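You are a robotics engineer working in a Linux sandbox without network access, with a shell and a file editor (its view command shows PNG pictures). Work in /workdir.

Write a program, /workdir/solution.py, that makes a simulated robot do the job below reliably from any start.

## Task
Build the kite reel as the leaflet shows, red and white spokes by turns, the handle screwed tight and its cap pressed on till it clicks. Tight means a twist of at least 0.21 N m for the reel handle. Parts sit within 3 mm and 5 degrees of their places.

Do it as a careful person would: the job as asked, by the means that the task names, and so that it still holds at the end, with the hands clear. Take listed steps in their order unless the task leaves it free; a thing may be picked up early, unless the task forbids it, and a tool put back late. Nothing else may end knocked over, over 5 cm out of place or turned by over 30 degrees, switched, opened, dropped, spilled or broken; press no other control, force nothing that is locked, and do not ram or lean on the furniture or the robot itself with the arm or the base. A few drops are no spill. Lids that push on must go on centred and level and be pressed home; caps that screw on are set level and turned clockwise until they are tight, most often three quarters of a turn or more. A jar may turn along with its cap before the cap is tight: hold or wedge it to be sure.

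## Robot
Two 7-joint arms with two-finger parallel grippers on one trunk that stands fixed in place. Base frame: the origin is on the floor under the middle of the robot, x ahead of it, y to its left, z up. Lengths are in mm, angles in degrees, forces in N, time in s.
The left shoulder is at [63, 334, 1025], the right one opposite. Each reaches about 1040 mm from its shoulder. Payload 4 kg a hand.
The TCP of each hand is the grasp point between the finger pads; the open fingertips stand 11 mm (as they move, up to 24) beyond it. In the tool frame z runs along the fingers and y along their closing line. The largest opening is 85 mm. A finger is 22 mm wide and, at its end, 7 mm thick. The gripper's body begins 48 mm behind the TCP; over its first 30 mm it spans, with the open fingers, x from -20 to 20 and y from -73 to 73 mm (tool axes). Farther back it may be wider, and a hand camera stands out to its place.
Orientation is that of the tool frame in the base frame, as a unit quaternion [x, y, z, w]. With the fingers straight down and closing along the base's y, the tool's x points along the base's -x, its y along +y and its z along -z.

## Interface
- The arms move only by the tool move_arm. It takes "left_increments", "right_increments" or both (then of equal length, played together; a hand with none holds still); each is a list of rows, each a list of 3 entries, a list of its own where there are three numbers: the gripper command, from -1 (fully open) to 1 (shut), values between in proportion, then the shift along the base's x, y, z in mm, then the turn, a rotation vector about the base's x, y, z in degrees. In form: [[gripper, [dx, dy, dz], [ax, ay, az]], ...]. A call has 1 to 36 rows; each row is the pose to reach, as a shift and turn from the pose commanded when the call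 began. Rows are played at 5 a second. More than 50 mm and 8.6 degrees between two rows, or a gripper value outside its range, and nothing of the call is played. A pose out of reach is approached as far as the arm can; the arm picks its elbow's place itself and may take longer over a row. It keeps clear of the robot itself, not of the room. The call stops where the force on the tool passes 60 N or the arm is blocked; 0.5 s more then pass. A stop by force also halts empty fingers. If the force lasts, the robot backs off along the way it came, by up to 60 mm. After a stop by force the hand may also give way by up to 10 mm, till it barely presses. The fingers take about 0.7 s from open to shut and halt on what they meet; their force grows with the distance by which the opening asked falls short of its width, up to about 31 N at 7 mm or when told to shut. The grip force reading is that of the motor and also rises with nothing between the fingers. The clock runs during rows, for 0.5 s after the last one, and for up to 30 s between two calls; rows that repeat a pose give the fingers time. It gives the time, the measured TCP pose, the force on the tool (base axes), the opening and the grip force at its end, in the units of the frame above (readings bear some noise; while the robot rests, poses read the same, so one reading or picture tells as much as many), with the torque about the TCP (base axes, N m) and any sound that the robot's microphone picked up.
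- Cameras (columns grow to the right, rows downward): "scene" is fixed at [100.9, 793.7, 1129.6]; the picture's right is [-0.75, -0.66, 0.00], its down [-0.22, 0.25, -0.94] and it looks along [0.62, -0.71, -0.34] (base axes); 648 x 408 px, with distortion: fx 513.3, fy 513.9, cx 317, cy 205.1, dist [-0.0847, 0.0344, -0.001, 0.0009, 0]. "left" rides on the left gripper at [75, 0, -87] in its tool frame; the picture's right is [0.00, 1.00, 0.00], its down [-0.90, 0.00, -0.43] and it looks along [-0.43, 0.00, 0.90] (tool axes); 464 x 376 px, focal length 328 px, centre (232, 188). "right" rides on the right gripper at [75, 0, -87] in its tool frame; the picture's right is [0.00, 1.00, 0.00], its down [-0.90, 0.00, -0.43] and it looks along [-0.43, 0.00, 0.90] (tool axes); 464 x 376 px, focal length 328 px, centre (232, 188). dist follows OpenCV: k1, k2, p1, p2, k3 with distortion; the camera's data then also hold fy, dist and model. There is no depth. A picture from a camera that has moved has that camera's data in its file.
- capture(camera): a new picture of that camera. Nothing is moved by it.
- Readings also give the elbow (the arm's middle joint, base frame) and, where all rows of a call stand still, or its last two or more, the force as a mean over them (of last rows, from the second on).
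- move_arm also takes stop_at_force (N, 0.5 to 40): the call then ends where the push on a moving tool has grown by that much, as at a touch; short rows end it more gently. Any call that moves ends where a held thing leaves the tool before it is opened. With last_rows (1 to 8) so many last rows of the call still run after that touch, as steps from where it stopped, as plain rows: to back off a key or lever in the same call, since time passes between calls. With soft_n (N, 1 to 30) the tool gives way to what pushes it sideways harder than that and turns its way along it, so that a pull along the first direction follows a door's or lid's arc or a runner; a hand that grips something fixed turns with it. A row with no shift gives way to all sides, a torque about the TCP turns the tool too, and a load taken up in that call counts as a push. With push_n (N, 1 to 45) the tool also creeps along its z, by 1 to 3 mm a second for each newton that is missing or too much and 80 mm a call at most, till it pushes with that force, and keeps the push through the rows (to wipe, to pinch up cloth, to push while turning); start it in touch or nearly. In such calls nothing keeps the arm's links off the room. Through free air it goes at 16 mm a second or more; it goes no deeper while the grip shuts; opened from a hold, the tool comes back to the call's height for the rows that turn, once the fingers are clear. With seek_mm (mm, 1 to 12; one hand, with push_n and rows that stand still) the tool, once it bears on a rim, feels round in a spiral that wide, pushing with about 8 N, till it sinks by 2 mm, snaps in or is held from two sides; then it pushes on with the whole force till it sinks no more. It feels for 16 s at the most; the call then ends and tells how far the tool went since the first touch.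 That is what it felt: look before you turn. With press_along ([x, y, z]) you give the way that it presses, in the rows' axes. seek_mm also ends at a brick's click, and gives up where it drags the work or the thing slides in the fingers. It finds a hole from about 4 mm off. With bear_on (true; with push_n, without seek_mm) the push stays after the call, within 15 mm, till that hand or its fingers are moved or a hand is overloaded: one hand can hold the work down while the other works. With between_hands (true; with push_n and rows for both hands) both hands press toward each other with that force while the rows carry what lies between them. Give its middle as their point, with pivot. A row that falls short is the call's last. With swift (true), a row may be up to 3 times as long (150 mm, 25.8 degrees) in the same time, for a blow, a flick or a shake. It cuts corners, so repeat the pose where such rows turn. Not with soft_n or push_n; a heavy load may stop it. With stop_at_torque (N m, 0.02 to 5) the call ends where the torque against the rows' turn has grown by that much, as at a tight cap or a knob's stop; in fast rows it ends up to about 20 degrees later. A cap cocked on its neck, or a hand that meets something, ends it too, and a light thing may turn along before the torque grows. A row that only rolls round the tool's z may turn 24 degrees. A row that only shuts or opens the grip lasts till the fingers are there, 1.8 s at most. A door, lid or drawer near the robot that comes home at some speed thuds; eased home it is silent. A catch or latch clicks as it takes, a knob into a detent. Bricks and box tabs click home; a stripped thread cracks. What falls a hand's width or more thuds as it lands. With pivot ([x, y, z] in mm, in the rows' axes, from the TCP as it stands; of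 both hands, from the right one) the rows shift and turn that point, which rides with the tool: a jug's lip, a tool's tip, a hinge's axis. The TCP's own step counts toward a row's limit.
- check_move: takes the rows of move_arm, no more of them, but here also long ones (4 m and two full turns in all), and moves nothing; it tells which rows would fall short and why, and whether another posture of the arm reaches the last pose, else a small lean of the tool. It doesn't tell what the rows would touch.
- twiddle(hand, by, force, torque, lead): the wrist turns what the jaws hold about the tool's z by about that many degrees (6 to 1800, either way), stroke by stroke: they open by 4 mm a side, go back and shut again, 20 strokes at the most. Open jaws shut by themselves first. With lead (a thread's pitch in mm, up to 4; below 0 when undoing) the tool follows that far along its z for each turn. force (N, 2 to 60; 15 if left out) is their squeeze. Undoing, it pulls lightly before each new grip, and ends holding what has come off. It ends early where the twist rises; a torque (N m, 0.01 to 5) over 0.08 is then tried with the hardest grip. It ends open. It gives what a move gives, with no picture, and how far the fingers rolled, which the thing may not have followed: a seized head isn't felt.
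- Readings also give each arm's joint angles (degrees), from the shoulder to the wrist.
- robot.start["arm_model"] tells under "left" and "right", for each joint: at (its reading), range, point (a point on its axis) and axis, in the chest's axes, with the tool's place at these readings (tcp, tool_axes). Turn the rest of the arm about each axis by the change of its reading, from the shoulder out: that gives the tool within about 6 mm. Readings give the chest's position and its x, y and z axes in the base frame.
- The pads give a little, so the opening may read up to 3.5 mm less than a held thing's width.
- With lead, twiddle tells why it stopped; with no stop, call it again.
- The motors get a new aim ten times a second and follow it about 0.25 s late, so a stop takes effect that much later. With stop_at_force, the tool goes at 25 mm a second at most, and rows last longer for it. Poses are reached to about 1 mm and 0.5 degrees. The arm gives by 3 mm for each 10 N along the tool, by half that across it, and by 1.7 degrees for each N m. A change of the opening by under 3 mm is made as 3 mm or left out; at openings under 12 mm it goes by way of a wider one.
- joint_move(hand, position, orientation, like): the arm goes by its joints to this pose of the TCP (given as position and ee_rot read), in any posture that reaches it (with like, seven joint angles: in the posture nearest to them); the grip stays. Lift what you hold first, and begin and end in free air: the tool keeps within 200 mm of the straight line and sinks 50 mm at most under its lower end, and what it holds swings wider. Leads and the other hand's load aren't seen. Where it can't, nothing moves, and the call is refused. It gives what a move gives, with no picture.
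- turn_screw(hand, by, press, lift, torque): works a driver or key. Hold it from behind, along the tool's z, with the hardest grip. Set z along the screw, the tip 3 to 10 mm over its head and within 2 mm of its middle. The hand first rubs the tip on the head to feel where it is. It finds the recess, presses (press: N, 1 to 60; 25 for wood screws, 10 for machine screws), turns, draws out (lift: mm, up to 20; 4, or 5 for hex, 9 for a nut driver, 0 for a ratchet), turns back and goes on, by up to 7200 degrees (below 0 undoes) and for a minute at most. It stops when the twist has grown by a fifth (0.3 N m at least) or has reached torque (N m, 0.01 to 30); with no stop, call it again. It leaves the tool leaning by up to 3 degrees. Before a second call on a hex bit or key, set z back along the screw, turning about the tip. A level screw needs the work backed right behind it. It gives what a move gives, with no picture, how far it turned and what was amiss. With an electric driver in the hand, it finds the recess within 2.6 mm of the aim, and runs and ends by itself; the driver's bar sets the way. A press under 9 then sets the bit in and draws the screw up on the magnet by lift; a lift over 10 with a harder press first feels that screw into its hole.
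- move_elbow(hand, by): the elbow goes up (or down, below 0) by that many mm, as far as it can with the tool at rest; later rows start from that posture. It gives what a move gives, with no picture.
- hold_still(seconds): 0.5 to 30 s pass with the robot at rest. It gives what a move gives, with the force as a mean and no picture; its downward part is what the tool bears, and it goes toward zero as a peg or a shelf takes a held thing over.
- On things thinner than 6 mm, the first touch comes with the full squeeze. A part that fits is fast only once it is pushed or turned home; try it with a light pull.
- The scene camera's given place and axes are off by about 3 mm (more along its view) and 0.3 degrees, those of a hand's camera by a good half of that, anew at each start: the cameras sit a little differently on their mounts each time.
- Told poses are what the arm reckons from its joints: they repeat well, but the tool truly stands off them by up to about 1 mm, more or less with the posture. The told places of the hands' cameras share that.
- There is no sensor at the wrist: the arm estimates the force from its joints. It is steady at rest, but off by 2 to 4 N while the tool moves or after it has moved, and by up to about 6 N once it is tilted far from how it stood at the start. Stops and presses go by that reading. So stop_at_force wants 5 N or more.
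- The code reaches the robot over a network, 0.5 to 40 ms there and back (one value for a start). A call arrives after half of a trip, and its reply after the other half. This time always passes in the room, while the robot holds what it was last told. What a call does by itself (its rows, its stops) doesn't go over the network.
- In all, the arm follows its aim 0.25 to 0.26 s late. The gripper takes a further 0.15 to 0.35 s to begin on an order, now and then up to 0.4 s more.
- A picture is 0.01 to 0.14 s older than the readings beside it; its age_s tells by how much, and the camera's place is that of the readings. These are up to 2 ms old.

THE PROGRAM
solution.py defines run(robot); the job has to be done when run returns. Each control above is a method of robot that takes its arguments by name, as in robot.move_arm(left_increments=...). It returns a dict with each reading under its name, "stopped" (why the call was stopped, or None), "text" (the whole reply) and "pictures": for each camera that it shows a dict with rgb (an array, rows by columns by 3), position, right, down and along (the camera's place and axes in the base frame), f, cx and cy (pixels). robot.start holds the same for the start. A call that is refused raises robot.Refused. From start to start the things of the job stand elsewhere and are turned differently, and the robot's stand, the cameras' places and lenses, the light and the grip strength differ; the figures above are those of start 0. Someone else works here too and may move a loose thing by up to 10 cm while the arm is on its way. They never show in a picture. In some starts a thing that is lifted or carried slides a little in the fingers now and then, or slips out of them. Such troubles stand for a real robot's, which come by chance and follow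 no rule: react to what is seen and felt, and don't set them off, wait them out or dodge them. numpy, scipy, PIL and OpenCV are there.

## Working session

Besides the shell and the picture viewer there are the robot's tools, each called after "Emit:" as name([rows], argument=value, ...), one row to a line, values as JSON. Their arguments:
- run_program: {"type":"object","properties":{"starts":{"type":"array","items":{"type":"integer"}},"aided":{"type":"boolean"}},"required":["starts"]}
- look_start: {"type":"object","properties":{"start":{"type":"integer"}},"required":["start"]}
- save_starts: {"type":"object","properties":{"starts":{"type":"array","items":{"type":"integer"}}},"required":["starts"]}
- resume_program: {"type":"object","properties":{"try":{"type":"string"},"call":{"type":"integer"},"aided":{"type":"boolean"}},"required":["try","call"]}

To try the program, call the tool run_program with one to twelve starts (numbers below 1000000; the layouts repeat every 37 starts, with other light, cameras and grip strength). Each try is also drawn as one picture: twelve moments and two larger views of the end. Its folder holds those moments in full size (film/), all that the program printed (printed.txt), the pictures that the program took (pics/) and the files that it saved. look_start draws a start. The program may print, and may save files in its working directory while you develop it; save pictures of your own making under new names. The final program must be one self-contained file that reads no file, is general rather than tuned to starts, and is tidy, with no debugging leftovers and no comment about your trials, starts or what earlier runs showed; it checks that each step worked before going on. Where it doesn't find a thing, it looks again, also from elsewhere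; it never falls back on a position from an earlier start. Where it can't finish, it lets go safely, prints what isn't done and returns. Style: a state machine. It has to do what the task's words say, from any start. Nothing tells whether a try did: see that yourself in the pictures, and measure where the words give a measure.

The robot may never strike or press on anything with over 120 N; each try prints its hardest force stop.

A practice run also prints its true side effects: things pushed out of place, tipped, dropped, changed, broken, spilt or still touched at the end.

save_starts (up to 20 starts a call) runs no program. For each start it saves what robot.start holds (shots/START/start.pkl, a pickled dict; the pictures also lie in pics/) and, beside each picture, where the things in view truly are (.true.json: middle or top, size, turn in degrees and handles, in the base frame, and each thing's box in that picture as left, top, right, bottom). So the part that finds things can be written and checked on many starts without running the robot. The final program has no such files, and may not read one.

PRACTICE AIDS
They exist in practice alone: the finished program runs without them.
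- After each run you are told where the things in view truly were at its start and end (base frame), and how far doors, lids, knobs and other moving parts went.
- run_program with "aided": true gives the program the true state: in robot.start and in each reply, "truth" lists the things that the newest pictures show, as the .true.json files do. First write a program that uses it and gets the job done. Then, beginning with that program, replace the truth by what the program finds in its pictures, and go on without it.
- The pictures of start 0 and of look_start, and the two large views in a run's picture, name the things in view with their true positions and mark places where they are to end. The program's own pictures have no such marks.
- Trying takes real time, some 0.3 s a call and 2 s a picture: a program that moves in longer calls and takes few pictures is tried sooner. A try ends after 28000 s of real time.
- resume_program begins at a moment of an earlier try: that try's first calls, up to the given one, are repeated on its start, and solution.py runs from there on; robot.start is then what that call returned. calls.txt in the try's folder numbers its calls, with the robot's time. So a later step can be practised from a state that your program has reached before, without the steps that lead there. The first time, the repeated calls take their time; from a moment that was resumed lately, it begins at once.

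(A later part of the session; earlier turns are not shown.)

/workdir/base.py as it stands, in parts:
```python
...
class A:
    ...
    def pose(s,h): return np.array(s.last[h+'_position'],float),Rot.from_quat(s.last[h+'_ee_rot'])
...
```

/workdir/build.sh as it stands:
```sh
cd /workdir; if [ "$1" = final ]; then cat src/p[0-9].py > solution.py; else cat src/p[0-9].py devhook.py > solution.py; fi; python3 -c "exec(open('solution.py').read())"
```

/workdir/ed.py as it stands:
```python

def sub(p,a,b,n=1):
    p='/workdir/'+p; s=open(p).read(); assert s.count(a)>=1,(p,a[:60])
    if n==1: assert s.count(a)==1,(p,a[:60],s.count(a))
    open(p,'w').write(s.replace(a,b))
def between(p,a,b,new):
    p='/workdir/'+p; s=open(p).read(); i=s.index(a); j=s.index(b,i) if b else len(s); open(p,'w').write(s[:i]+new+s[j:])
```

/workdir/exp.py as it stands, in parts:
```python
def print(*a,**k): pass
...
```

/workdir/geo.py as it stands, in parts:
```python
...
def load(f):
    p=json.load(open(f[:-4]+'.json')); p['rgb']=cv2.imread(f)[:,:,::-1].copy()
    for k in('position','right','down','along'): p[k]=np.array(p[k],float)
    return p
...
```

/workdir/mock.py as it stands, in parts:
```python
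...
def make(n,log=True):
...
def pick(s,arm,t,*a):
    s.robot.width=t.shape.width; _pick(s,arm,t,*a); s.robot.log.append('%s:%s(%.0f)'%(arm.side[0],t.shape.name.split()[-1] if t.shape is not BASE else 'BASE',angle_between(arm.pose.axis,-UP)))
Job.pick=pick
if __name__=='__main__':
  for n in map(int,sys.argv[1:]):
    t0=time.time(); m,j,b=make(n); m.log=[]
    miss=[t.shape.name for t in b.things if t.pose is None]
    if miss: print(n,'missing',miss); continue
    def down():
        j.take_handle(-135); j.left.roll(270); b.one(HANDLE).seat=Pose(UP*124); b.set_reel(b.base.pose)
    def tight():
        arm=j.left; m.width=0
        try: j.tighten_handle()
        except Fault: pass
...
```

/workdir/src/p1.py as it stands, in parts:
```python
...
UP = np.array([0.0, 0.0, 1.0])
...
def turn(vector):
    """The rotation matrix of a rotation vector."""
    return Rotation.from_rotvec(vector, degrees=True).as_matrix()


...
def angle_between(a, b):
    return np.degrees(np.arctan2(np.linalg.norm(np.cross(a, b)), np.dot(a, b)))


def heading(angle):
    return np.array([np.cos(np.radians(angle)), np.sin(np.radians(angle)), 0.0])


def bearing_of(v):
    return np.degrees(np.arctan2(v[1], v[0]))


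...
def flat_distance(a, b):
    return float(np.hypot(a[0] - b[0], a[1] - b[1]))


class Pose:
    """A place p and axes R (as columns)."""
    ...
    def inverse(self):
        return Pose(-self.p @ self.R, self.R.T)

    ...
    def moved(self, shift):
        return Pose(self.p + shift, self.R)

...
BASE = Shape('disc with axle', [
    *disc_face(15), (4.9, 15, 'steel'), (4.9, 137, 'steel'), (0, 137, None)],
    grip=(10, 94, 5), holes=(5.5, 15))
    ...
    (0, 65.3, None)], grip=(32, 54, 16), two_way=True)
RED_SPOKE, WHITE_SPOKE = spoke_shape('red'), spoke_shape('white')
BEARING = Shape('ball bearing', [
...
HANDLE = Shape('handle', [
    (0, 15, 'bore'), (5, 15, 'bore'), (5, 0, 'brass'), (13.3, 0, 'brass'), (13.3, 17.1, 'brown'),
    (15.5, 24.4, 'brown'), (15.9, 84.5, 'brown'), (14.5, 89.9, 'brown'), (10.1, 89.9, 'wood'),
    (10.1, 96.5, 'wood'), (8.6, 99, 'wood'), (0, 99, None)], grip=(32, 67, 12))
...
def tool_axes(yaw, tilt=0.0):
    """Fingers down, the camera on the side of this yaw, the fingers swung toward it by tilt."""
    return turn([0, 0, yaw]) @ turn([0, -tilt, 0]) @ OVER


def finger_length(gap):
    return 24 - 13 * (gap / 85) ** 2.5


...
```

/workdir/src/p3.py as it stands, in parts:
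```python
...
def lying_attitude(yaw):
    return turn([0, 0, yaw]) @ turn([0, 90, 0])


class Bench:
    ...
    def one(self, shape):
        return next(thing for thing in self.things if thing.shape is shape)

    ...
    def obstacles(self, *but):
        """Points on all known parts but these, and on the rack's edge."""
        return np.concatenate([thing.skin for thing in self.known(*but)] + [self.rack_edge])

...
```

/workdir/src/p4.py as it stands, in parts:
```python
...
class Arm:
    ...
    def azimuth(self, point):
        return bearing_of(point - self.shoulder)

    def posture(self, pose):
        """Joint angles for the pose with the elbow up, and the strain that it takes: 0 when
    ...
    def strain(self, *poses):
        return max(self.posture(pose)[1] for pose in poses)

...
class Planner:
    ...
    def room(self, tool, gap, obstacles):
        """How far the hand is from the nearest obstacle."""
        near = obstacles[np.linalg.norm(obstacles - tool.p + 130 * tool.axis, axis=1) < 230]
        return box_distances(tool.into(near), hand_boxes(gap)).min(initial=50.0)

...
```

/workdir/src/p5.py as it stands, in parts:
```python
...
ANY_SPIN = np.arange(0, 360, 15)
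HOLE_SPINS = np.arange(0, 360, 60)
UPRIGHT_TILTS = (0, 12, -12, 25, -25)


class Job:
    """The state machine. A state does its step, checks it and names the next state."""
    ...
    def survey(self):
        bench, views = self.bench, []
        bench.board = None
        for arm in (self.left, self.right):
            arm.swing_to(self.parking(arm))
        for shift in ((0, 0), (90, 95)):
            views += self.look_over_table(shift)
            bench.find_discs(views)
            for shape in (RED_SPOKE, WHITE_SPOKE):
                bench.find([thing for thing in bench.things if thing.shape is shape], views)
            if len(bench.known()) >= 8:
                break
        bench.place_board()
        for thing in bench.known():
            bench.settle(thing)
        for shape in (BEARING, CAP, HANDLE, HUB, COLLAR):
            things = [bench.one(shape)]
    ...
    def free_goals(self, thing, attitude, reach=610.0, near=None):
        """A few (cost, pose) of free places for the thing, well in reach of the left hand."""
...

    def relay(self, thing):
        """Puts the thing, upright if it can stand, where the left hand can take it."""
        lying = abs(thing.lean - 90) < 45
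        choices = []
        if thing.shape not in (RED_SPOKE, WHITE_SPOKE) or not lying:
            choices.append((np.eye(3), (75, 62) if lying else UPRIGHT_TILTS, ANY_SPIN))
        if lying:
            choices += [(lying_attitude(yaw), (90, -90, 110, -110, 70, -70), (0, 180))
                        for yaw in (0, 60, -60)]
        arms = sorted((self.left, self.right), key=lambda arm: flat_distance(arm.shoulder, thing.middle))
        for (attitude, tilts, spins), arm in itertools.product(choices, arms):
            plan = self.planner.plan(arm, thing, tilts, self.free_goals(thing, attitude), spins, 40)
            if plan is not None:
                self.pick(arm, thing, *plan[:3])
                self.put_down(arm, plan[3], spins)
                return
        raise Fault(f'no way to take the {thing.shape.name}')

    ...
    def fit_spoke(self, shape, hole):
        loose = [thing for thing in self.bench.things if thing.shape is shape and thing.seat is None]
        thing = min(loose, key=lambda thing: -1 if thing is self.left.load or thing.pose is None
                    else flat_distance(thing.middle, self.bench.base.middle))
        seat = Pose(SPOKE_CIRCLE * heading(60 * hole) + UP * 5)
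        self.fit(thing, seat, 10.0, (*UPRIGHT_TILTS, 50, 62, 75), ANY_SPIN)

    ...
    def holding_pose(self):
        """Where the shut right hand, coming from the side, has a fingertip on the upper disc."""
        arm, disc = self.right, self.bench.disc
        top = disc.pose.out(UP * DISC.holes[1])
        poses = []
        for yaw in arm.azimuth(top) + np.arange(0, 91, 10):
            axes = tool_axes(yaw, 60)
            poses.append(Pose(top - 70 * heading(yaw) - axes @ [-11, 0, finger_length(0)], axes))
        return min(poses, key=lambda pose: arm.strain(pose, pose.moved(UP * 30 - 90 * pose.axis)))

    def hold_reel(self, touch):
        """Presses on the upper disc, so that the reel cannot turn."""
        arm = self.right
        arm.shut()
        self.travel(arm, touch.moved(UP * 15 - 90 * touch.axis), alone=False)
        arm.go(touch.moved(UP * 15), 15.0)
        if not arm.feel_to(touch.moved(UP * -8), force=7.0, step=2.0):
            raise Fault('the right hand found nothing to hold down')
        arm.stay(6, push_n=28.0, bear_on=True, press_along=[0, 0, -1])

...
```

```bash
cd /workdir && head -12 runs/025_start37/printed.txt | cut -c1-400; sed -n '250,268p' runs/025_start37/calls.txt
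```

```text
== handle set on #242 t=0 real=0
   #244 travel left [-64.8  27.1 -61.3  88.2  24.1  78.8   1.5] want [-24.   15.6   0.   90.2   0.1  74.1  24. ]
   #245 travel right [-70.5  38.4 -62.6 111.3  15.6  33.   -2.6] want [-30.2  26.6   0.  109.6 -43.6  42.3  53.4]
   #249 study handle err[ 0.6 -0.3 -0.1] lean 90.0/91
   #257 pick right handle at [ 572.8 -303.8  771.3] tilt 15 J7 50 gap 30.8 hold [-64.3  -0.   29.4] err[ 0.  -0.9  1. ] lean 90.2/90
      #258 right hand would fall short: row 14, 15, 16, 17 (row 14: joint 6, 7 at its end (1 is at the shoulder); short by 6.0 mm and 89.0 degrees; another posture of the arm reaches the last pose)
handle set on: it found no way there; nothing moved
== handle set on #261 t=429 real=55
      #262 right hand would fall short: row 14, 15, 16, 17 (row 14: joint 6, 7 at its end (1 is at the shoulder); short by 6.0 mm and 92.0 degrees; another posture of the arm reaches the last pose)
handle set on: it found no way there; nothing moved
== handle set on #264 t=431 real=60
      #265 right hand would fall short: row 14, 15, 16, 17 (row 14: joint 6, 7 at its end (1 is at the shoulder); short by 6.0 mm and 92.0 degrees; another posture of the arm reaches the last pose)
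250 414.7 s move_arm
251 414.8 s check_move
252 418.9 s move_arm
253 418.9 s capture
254 420.0 s move_arm
255 422.1 s move_arm
256 422.1 s capture
257 424.3 s move_arm
258 424.5 s check_move
259 428.0 s move_arm
260 429.4 s move_arm
261 429.7 s check_move
262 430.6 s move_arm
263 430.9 s check_move
264 431.9 s move_arm
265 432.2 s check_move
266 433.2 s move_arm
267 433.5 s check_move
268 434.4 s move_arm
```

View /workdir/runs/025_start37/film.png

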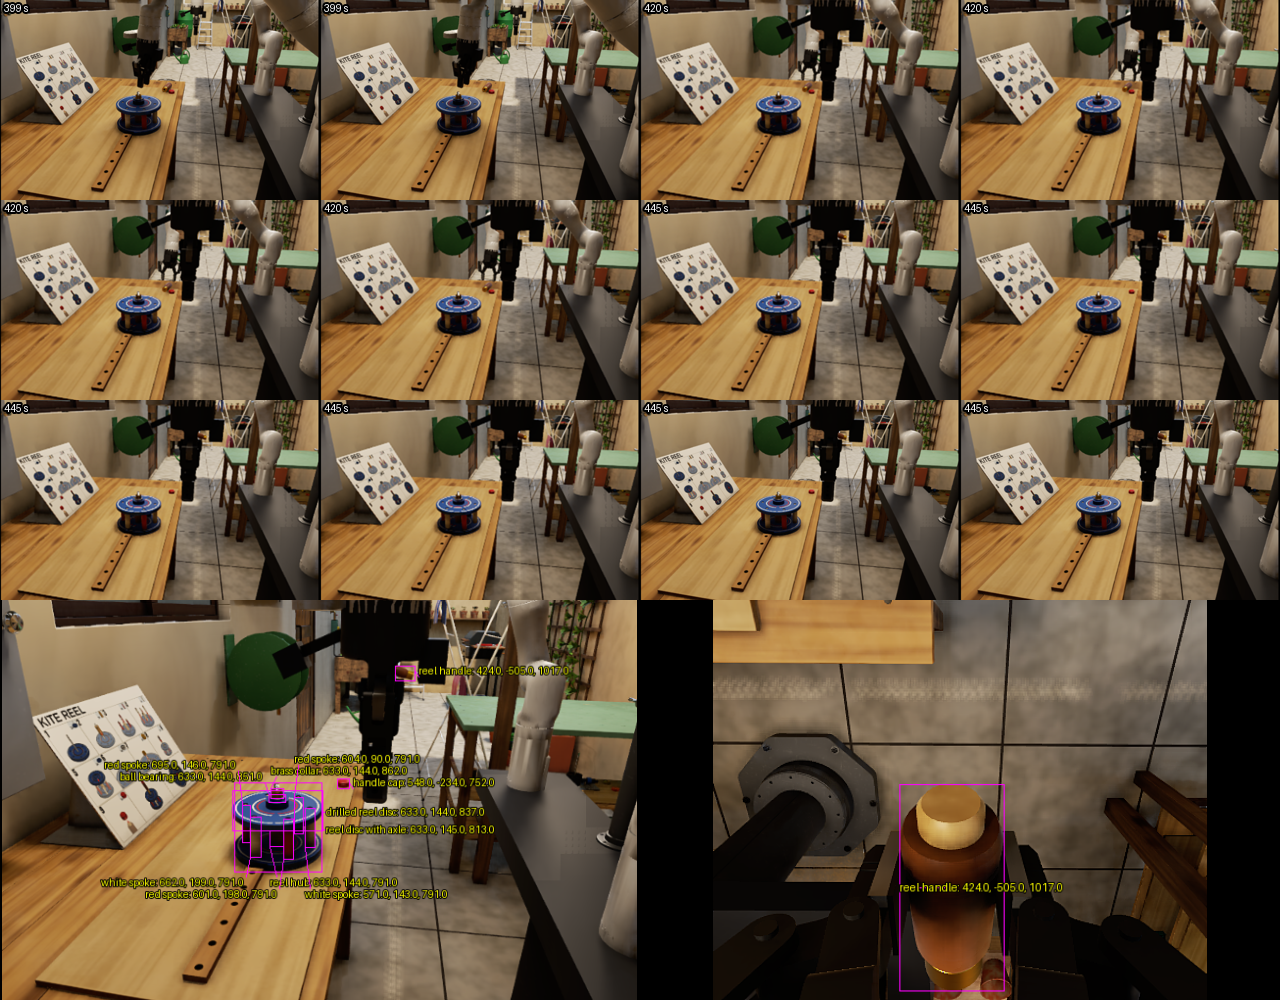

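```bash
cd /workdir && cat > t.py <<'E'
import sys; sys.argv=['x']
exec(open('/workdir/mock.py').read())
d=pickle.load(open('runs/025_start37/state_261.pkl','rb'))
m,j,b=make(0); m.log=[]
Q=lambda p:None if p is None else Pose(*p)
b.board=Q(d['board'])
for t,(p,s,l) in zip(b.things,d['things']): t.pose,t.seat=Q(p),Q(s)
arm=j.right; h=b.one(HANDLE); arm.hold=Q(d['arms'][1][3]); arm.load=h
arm.pose=h.pose*arm.hold.inverse(); print(arm.pose.p,arm.posture(arm.pose))
for c,g in j.free_goals(h,np.eye(3))[:2]:
    print(c,g.p)
    for s in range(0,360,15):
        tool=g*Pose([0,0,0],turn([0,0,s]))*arm.hold.inverse()
        J,st=arm.posture(tool)
        if st<np.inf: print('  ',s,'hd %.0f'%bearing_of(tool.axis),J.round(),round(st,1),round(j.planner.room(tool,44,b.obstacles(h))))
E
python3 t.py
```

```text
[ 572.3 -304.1 1034.4] (array([ 5.69, 26.48,  0.  , 76.11, 15.67, 75.96, 92.47]), np.float64(2.162850431782486))
7.762923018365403 [550.45 -26.82 744.  ]
   90 hd 95 [   0.   68.    0.   88.   79.   78. -156.] 9.3 50
   105 hd 110 [  -2.   74.    0.   69.   66.   89. -145.] 7.7 50
   120 hd 125 [  -5.   82.    0.   44.   59.  104. -135.] 6.6 50
   300 hd -55 [-61.  78.   0.  55. -61.  97. 139.] 6.9 17
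   315 hd -40 [-64.  71.   0.  77. -71.  84. 149.] 8.3 36
12.941609320085512 [550.44 -74.82 744.  ]
   90 hd 95 [   5.   68.    0.   88.   74.   80. -156.] 9.2 43
   105 hd 110 [   3.   74.    0.   69.   62.   91. -146.] 7.7 44
   120 hd 125 [  -1.   82.    0.   45.   56.  106. -137.] 6.5 45
   285 hd -70 [-55.  82.   0.  44. -56. 107. 136.] 6.9 7
   300 hd -55 [-59.  74.   0.  68. -62.  92. 145.] 7.7 45
   315 hd -40 [-61.  68.   0.  87. -73.  81. 155.] 9.1 50
```

```bash
cd /workdir && python3 - <<'E'
from ed import *
between('src/p5.py',"    def relay(self, thing):","        arms = sorted((self.left, self.right), key=lambda arm: flat_distance(arm.shoulder, thing.middle))",'''    def relay(self, thing):
        """Puts the thing, upright if it can stand, where the left hand can take it."""
        upright, on_side = [np.eye(3)], [lying_attitude(yaw) for yaw in (120, 240, 180)]
        if thing.lean < 45 or thing.lean > 135 and thing.shape.two_way:
            choices = [(upright[0], UPRIGHT_TILTS, ANY_SPIN)]
        elif thing.lean > 135:
            choices = [(attitude, (135, -135), (0, 180)) for attitude in on_side]
        else:
            choices = [(upright[0], RAISING_TILTS, ANY_SPIN)] * (thing.shape not in SPOKES)
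            choices += [(attitude, (90, -90, 110, -110, 70, -70), (0, 180)) for attitude in on_side]
''')
sub('src/p5.py',"upright, on_side = [np.eye(3)], [lying","on_side = [lying")
sub('src/p5.py',"upright[0]","np.eye(3)",0)
sub('src/p5.py',"UPRIGHT_TILTS = (0, 12, -12, 25, -25)\n","UPRIGHT_TILTS = (0, 12, -12, 25, -25)\nRAISING_TILTS = (-62, -50, -40, 50, 62)\n")
sub('src/p5.py',"(*UPRIGHT_TILTS, 50, 62, 75)","UPRIGHT_TILTS + RAISING_TILTS")
sub('src/p5.py',"(RED_SPOKE, WHITE_SPOKE)","SPOKES",0)
sub('src/p3.py',"(RED_SPOKE, WHITE_SPOKE)","SPOKES",0)
sub('src/p1.py',"RED_SPOKE, WHITE_SPOKE = spoke_shape","SPOKES = RED_SPOKE, WHITE_SPOKE = spoke_shape")
between('src/p5.py',"        poses = []\n        for yaw in arm.azimuth(top)","    def hold_reel",'''        poses = []
        for yaw in arm.azimuth(top) + np.arange(20, 91, 10):
            axes = tool_axes(yaw + 180, -50)
            poses.append(Pose(top - 70 * heading(yaw) - axes @ [11, 0, finger_length(0)], axes))
        return min(poses, key=lambda pose: arm.strain(pose, pose.moved(UP * 30 - 90 * pose.axis)))

''')
sub('mock.py',"s.robot.log.append('%s:%s(%.0f)'%(arm.side[0],t.shape.name.split()[-1] if t.shape is not BASE else 'BASE',angle_between(arm.pose.axis,-UP)))","s.robot.log.append('%s:%s(%.0f)'%(arm.side[0],t.shape.name.split()[-1] if t.shape is not BASE else 'BASE',angle_between(arm.pose.axis,-UP))+(str(arm.joints[3:].round()) if t.shape is HANDLE and arm.side=='right' else ''))")
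sub('mock.py',"Job.pick=pick\n","Job.pick=pick\n_lg=Job.let_go\ndef lg(s,arm):\n    if arm.side=='right': s.robot.log.append('r>'+str(arm.joints[3:].round()))\n    _lg(s,arm)\nJob.let_go=lg\n_hr=Job.hold_reel\ndef hr(s,t):\n    s.robot.log.append('rhold%.0f'%bearing_of(t.axis)+str(s.right.posture(t)[0][3:].round())); _hr(s,t)\nJob.hold_reel=hr\n")
E
sh build.sh; (timeout 550 python3 mock.py 0 2 5 15 6 9 > m1.txt 2>&1 &  timeout 550 python3 mock.py 19 22 35 14 18 10 > m2.txt 2>&1; wait); cat m1.txt m2.txt | grep -v built
```

```text
0 t=405 cpu=24 [633. 148. 744.] r:handle(28)[ 81. -30.  60. 132.] r>[ 74. -60.  78. -39.] rhold100[56. 55. 68. 69.] l:cap(12)
2 t=434 cpu=26 [638. 119. 744.] l:disc(12) r:handle(14)[  66.   16.   60. -110.] r>[59. 54. 88. 44.] rhold98[61. 56. 67. 66.] r:cap(0) r>[75. -0. 50. 23.]
5 t=442 cpu=25 [645. 113. 744.] r:handle(28)[ 91. -16.  11.  22.] r>[58. 54. 88. 44.] rhold98[60. 56. 67. 67.] r:cap(15) r>[72. 14. 55. 69.]
15 t=398 cpu=21 [683. 228. 744.] l:hub(12) r:handle(28)[ 57.  32.  46. -73.] r>[64. 66. 74. 49.] rhold92[45. 56. 61. 83.] l:cap(12)
6 t=485 cpu=27 [631. 118. 744.] l:BASE(0) r:handle(0)[71. -0. 54. 23.] r>[ 83.  -0.  46. -88.] r:handle(28)[ 77. -32.  59. 126.] r>[63. 53. 87. 41.] rhold99[62. 56. 67. 65.] r:cap(0) r>[80. -0. 48. 25.]
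9 t=474 cpu=25 [630. 116. 744.] l:hub(28) r:handle(28)[101.  62.  13. -84.] r>[64. 54. 87. 41.] rhold98[63. 56. 67. 65.] r:cap(0) r>[80. -0. 48. 24.]
19 t=432 cpu=25 [644. 121. 744.] l:disc(25) r:handle(28)[ 90.  48.  25. -83.] r>[58. 54. 88. 45.] rhold98[59. 56. 67. 68.] r:cap(0) r>[76. -0. 50. 24.]
22 t=461 cpu=26 [670. 130. 744.] l:BASE(0) r:handle(28)[ 54. -26.  76. 126.] r>[ 54. -51.  93. -44.] rhold97[51. 55. 69. 72.] r:cap(0) r>[77. -0. 49. 14.]
35 t=448 cpu=27 [634. 130. 744.] l:BASE(0) l:disc(12) r:handle(28)[  36.   25.   85. -124.] r>[60. 54. 88. 43.] rhold99[59. 56. 67. 67.] r:cap(0) r>[77. -0. 49. 26.]
14 t=441 cpu=24 [629. 117. 744.] l:hub(12) l:disc(12) r:handle(28)[  72.   35.   55. -111.] r>[64. 53. 87. 41.] rhold99[63. 56. 67. 65.] r:cap(0) r>[81. -0. 47. 23.]
18 t=433 cpu=25 [638.  70. 744.] l:disc(12) r:handle(40)[  76.   38.   69. -139.] r>[61. 51. 90. 41.] rhold95[68. 57. 65. 62.] r:cap(0) r>[82. -0. 47. 21.]
10 t=439 cpu=24 [632. 109. 744.] l:disc(25) r:handle(28)[  83.   35.   53. -122.] r>[63. 53. 88. 42.] rhold98[64. 57. 66. 65.] r:cap(24) r>[80. -0. 48. 20.]
```

Emit:
resume_program(try="023_start37", call=242, aided=true)

```text
start 37: the program ran to its end; ended at 702 s after 171 calls; force stops 0; side effects: none; picture: runs/026_start37/film.png
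truly, at the start (base frame, mm): reel disc with axle middle [633.0, 148.0, 813.0], turned 1.0 degrees; reel hub middle [524.0, 453.0, 776.0], turned 42.0 degrees; drilled reel disc middle [623.0, -40.0, 757.0], turned -88.0 degrees; ball bearing middle [532.0, 353.0, 748.0], turned 68.0 degrees; brass collar middle [568.0, 435.0, 750.0], turned -90.0 degrees; red spoke middle [653.0, 495.0, 787.0], turned -90.0 degrees; white spoke middle [653.0, 447.0, 787.0], turned -90.0 degrees; red spoke middle [653.0, 303.0, 787.0], turned -90.0 degrees; white spoke middle [653.0, 399.0, 787.0], turned -90.0 degrees; red spoke middle [653.0, 351.0, 787.0], turned -90.0 degrees; white spoke middle [653.0, 255.0, 787.0], turned -90.0 degrees; reel handle middle [581.0, -284.0, 760.0], turned 90.0 degrees; handle cap middle [548.0, -234.0, 752.0], turned -179.0 degrees; reel parts board middle [688.0, 120.0, 745.0], turned -90.0 degrees
truly, at the end (base frame, mm): reel disc with axle middle [621.0, 138.0, 813.0], turned -42.0 degrees; reel hub middle [621.0, 138.0, 791.0], turned -28.0 degrees; drilled reel disc middle [621.0, 138.0, 837.0], turned -102.0 degrees; ball bearing middle [621.0, 138.0, 851.0], turned 10.0 degrees; brass collar middle [621.0, 138.0, 862.0], turned -164.0 degrees; red spoke middle [563.0, 119.0, 791.0], turned -163.0 degrees; white spoke middle [608.0, 77.0, 791.0], turned -177.0 degrees; red spoke middle [667.0, 97.0, 791.0], turned -102.0 degrees; white spoke middle [575.0, 180.0, 791.0], turned 167.0 degrees; red spoke middle [635.0, 199.0, 791.0], turned 168.0 degrees; white spoke middle [680.0, 157.0, 791.0], turned -103.0 degrees; reel handle middle [621.0, 138.0, 917.0], turned -120.0 degrees; handle cap middle [621.0, 138.0, 966.0], turned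 -147.0 degrees
4]
   #359 roll 0.27
   #360 roll 0.34
   #361 roll 0.19
   #362 roll 0.34
   #364 follow_reel True 0.88 [620.1 137.6 744. ] -42.4 err[-0.9 -0.4 -0.5] lean 0.0/0 spin -0.4
   #364 seat_miss handle 0.66 [ 0.5  0.5 -0.2]
   #364 handle_height -0.2 0.3 free -0.05 [(-42.0, [621.0, 138.0, 813.0]), (-119.0, [621.0, 138.0, 917.0])]
   #368 roll 0.32
   #369 roll 0.18
   #370 roll 0.21
   #371 roll 0.35
   #373 follow_reel True 0.87 [620.9 137.9 744. ] -42.3 err[-0.1 -0.1 -0.5] lean 0.0/0 spin -0.3
   #373 seat_miss handle 0.34 [ 0.2  0.1 -0.3]
   #373 handle_height -0.3 0.1 free 0.11 [(-42.0, [621.0, 138.0, 813.0]), (-120.0, [621.0, 138.0, 917.0])]
== cap set on #378 t=637 real=789
   #378 study cap err[-0.2 -0.5  0.5] lean 0.0/0
   #387 pick left cap at [ 544.4 -230.6  770.3] tilt 12 J7 13 gap 30.8 hold [-0.3  0.  25.5] err[ 0.1 -0.2  0.8] lean 0.1/0
   #389 travel left [ 48.3  38.1  54.9  73.2 -34.   72.   16.8] want [20.4 31.3  0.  71.6  1.9 65.2 -8.6]
   #390 measure_hold x [ 1.6  0.1 -2.3 -0.1 -1.9 -0.1] judge 0.37 -> 0.54 hold [-0.3  0.  25.5] err[ 0.3 -0.3  0.7] lean 0.3/0
   #390 follow_reel True 0.79 [621.2 137.9 743.9] -42.3 err[ 0.2 -0.1 -0.6] lean 0.0/0 spin -0.3
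   #398 insert depth 2.3 F [ 1.  -0.7  1.2]
   #400 travel left [ 46.1  36.8  52.9  70.8 -32.   78.   22.8] want [19.3 30.7  0.  69.3 -0.2 71.6  0. ]
   #401 follow_reel True 0.82 [620.8 137.8 744.4] -42.1 err[-0.2 -0.2 -0.1] lean 0.0/0 spin -0.1
   #401 seat_miss cap 0.87 [0.1 0.  2. ]
== cap pressed home #401 t=670 real=878
      #406 ['heard: snap']
      #406 at [620.8 138.3 998.6] goal [620.8 137.8 985.4] ang 0.4 [ 39.2  46.7  50.8  55.7 -34.4  90.   20. ] [19.4 42.   0.  55.6 -0.  82.3 -0. ]
cap pressed home: the left arm did not get to [621. 138. 985.] 
== cap pressed home #406 t=679 real=905
== last look #406 t=679 real=905
      #407 at [ 534.8  312.8 1010.8] goal [ 535.4  313.  1024.3] ang 0.7 [ 36.   31.8  57.3  83.1 -26.9  80.   32.5] [ 2.7 23.6  0.  80.4 -0.  75.8  7.5]
last look: the left arm did not get to [ 535.  313. 1024.] 
== last look #407 t=682 real=914
   #408 travel left [ 19.2  23.5  63.8  91.2 -21.2  78.3  46.9] want [-23.8  15.4   0.   90.3   0.2  73.9  23.7]
   #411 follow_reel True 0.71 [621.2 137.8 743.5] -42.5 err[ 0.2 -0.2 -1. ] lean 0.0/0 spin -0.5
   #411 seat_miss drilled disc 0.71 [0. 0. 0.]
   #411 seat_miss handle 0.00 [0. 0. 0.]
the handle seems not to be in its place
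   #411 seat_miss cap 0.91 [0.4 0.4 0.1]
the kite reel is built
end #413 t=702 real=953
```

```bash
cd /workdir && head -62 runs/026_start37/printed.txt | cut -c1-220; sed -n '401,413p' runs/026_start37/calls.txt
```

```text
== handle set on #242 t=0 real=0
   #244 travel left [-65.   27.5 -62.1  88.3  24.7  79.    0.9] want [-24.   15.6   0.   90.3   0.2  73.9  23.9]
   #245 travel right [-70.8  38.4 -63.  111.8  16.2  32.5  -3. ] want [-30.2  26.5   0.  110.  -44.   41.9  53.9]
   #249 study handle err[ 0.6 -0.1 -0.1] lean 90.0/91
   #257 pick right handle at [ 572.2 -305.2  770.4] tilt 28 J7 -128 gap 30.8 hold [59.2 -0.  43.5] err[-0.   0.5  0.9] lean 90.0/90
   #261 measure_hold x [ 0.  -0.7  0.2 -0.   0.5  0.4] judge 0.58 -> 0.72 hold [59.2 -0.  43.5] err[ 0.2 -0.2  0.1] lean 0.2/0
   #265 put_down [557.2 -35.  816.6] [550.5 -26.8 744. ]
   #272 study handle err[ 0.  -0.2  0.5] lean 0.0/0
   #282 pick left handle at [550.3 -25.5 822.6] tilt 1 J7 -32 gap 31.5 hold [ 0.1  0.  78.3] err[-0.2  0.2 -0.2] lean 0.2/0
   #283 travel left [ -0.3  51.4 -50.4  52.6  37.2  88.9 -24.3] want [18.5 43.5  0.  53.7  0.  82.5 -5.3]
   #284 measure_hold x [-0.2  0.3  0.6  0.2  0.   0. ] judge 0.32 -> 0.39 hold [ 0.1  0.  78.3] err[ 0.5 -0.4  0.2] lean 0.1/0
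   #284 follow_reel True 0.87 [633.1 143.7 744.1] 1.6 err[ 0.1 -1.3 -0.4] lean 0.0/0 spin -0.4
   #290 insert depth 0.2 F [-0.5  0.1  2.2]
   #292 travel left [ -7.1  41.9 -54.2  66.   36.2  79.6 -22.5] want [18.8 32.4  0.  67.1  0.3 72.5 -0. ]
   #293 follow_reel True 0.84 [633.2 143.3 744.2] 1.6 err[ 0.2 -0.7 -0.3] lean 0.0/0 spin -0.4
   #293 seat_miss handle 0.63 [0.7 0.8 0.3]
== handle run down #293 t=483 real=181
   #295 travel left [  0.9  50.5 -50.5  48.3  36.7  93.1 -17.9] want [18.6 43.1  0.  49.3  0.  87.4 -0.4]
   #296 follow_reel True 0.87 [633.1 143.4 744.1] 1.6 err[ 0.1 -0.6 -0.4] lean 0.0/0 spin -0.4
   #301 roll 0.02
   #303 follow_reel True 0.93 [629.8 140.  743.9] -6.2 err[-0.2 -1.  -0.6] lean 0.0/0 spin -0.2
   #303 seat_miss handle 0.52 [0.  0.8 5. ]
   #303 handle_height 5.0 -7.8 free 0.09 [(-6.0, [630.0, 141.0, 813.0]), (67.0, [630.0, 141.0, 922.0])]
   #308 roll 0.03
   #310 follow_reel True 0.95 [627.3 139.1 744. ] -11.4 err[-0.7 -0.9 -0.5] lean 0.0/0 spin -0.4
   #310 seat_miss handle 0.54 [-0.1  0.7  4. ]
   #310 handle_height 4.0 -5.2 free 0.01 [(-11.0, [628.0, 140.0, 813.0]), (157.0, [628.0, 140.0, 921.0])]
   #315 roll 0.17
   #317 follow_reel True 0.91 [624.7 137.1 743.9] -16.1 err[-0.3 -0.9 -0.6] lean 0.0/0 spin -0.1
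   #317 seat_miss handle 0.42 [0.  0.5 2.9]
   #317 handle_height 2.9 -4.6 free -0.04 [(-16.0, [625.0, 138.0, 813.0]), (-112.0, [625.0, 138.0, 920.0])]
   #323 roll 0.03
   #325 follow_reel True 0.94 [623.3 136.1 743.8] -21.2 err[-0.7 -0.9 -0.7] lean 0.0/0 spin -0.2
   #325 seat_miss handle 0.39 [0.1 0.4 1.8]
   #325 handle_height 1.8 -5.1 free 0.02 [(-21.0, [624.0, 137.0, 813.0]), (-19.0, [624.0, 137.0, 919.0])]
   #329 roll 0.08
   #331 follow_reel True 0.93 [622.  135.8 743.7] -25.3 err[ 0.  -0.2 -0.8] lean 0.0/0 spin -0.3
   #331 seat_miss handle 0.39 [-0.1  0.6  0.7]
   #331 handle_height 0.7 -4.2 free 0.05 [(-25.0, [622.0, 136.0, 813.0]), (71.0, [622.0, 136.0, 918.0])]
   #336 roll 0.19
   #338 follow_reel True 0.91 [620.2 136.4 744. ] -26.8 err[ 0.2  0.4 -0.5] lean 0.0/0 spin 0.2
   #338 seat_miss handle 0.45 [-0.2 -0.7  0. ]
   #338 handle_height 0.0 -1.4 free -0.07 [(-147.0, [620.0, 136.0, 813.0]), (167.0, [620.0, 136.0, 917.0])]
   #344 roll 0.30
   #346 follow_reel True 0.91 [619.1 136.2 744.3] -42.7 err[-0.9 -0.8 -0.2] lean 0.0/0 spin -0.7
   #346 seat_miss handle 0.41 [ 0.3  0.4 -0.3]
   #346 handle_height -0.3 -15.9 free 0.01 [(-42.0, [620.0, 137.0, 813.0]), (-102.0, [620.0, 137.0, 917.0])]
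== handle tight #346 t=586 real=534
   #357 hold_reel [634.2  56.9 858.8] F [-7.5 -1.4 26.4]
   #359 roll 0.27
   #360 roll 0.34
   #361 roll 0.19
   #362 roll 0.34
   #364 follow_reel True 0.88 [620.1 137.6 744. ] -42.4 err[-0.9 -0.4 -0.5] lean 0.0/0 spin -0.4
   #364 seat_miss handle 0.66 [ 0.5  0.5 -0.2]
   #364 handle_height -0.2 0.3 free -0.05 [(-42.0, [621.0, 138.0, 813.0]), (-119.0, [621.0, 138.0, 917.0])]
   #368 roll 0.32
   #369 roll 0.18
   #370 roll 0.21
   #371 roll 0.35
   #373 follow_reel True 0.87 [620.9 137.9 744. ] -42.3 err[-0.1 -0.1 -0.5] lean 0.0/0 spin -0.3
   #373 seat_miss handle 0.34 [ 0.2  0.1 -0.3]
401 669.7 s capture
402 671.7 s move_arm
403 673.3 s move_arm
404 674.4 s move_arm
405 675.3 s move_arm
406 678.8 s move_arm
407 682.0 s move_arm
408 685.4 s move_arm
409 689.5 s move_arm
410 693.6 s move_arm
411 693.7 s capture
412 698.1 s move_arm
413 702.3 s move_arm
```

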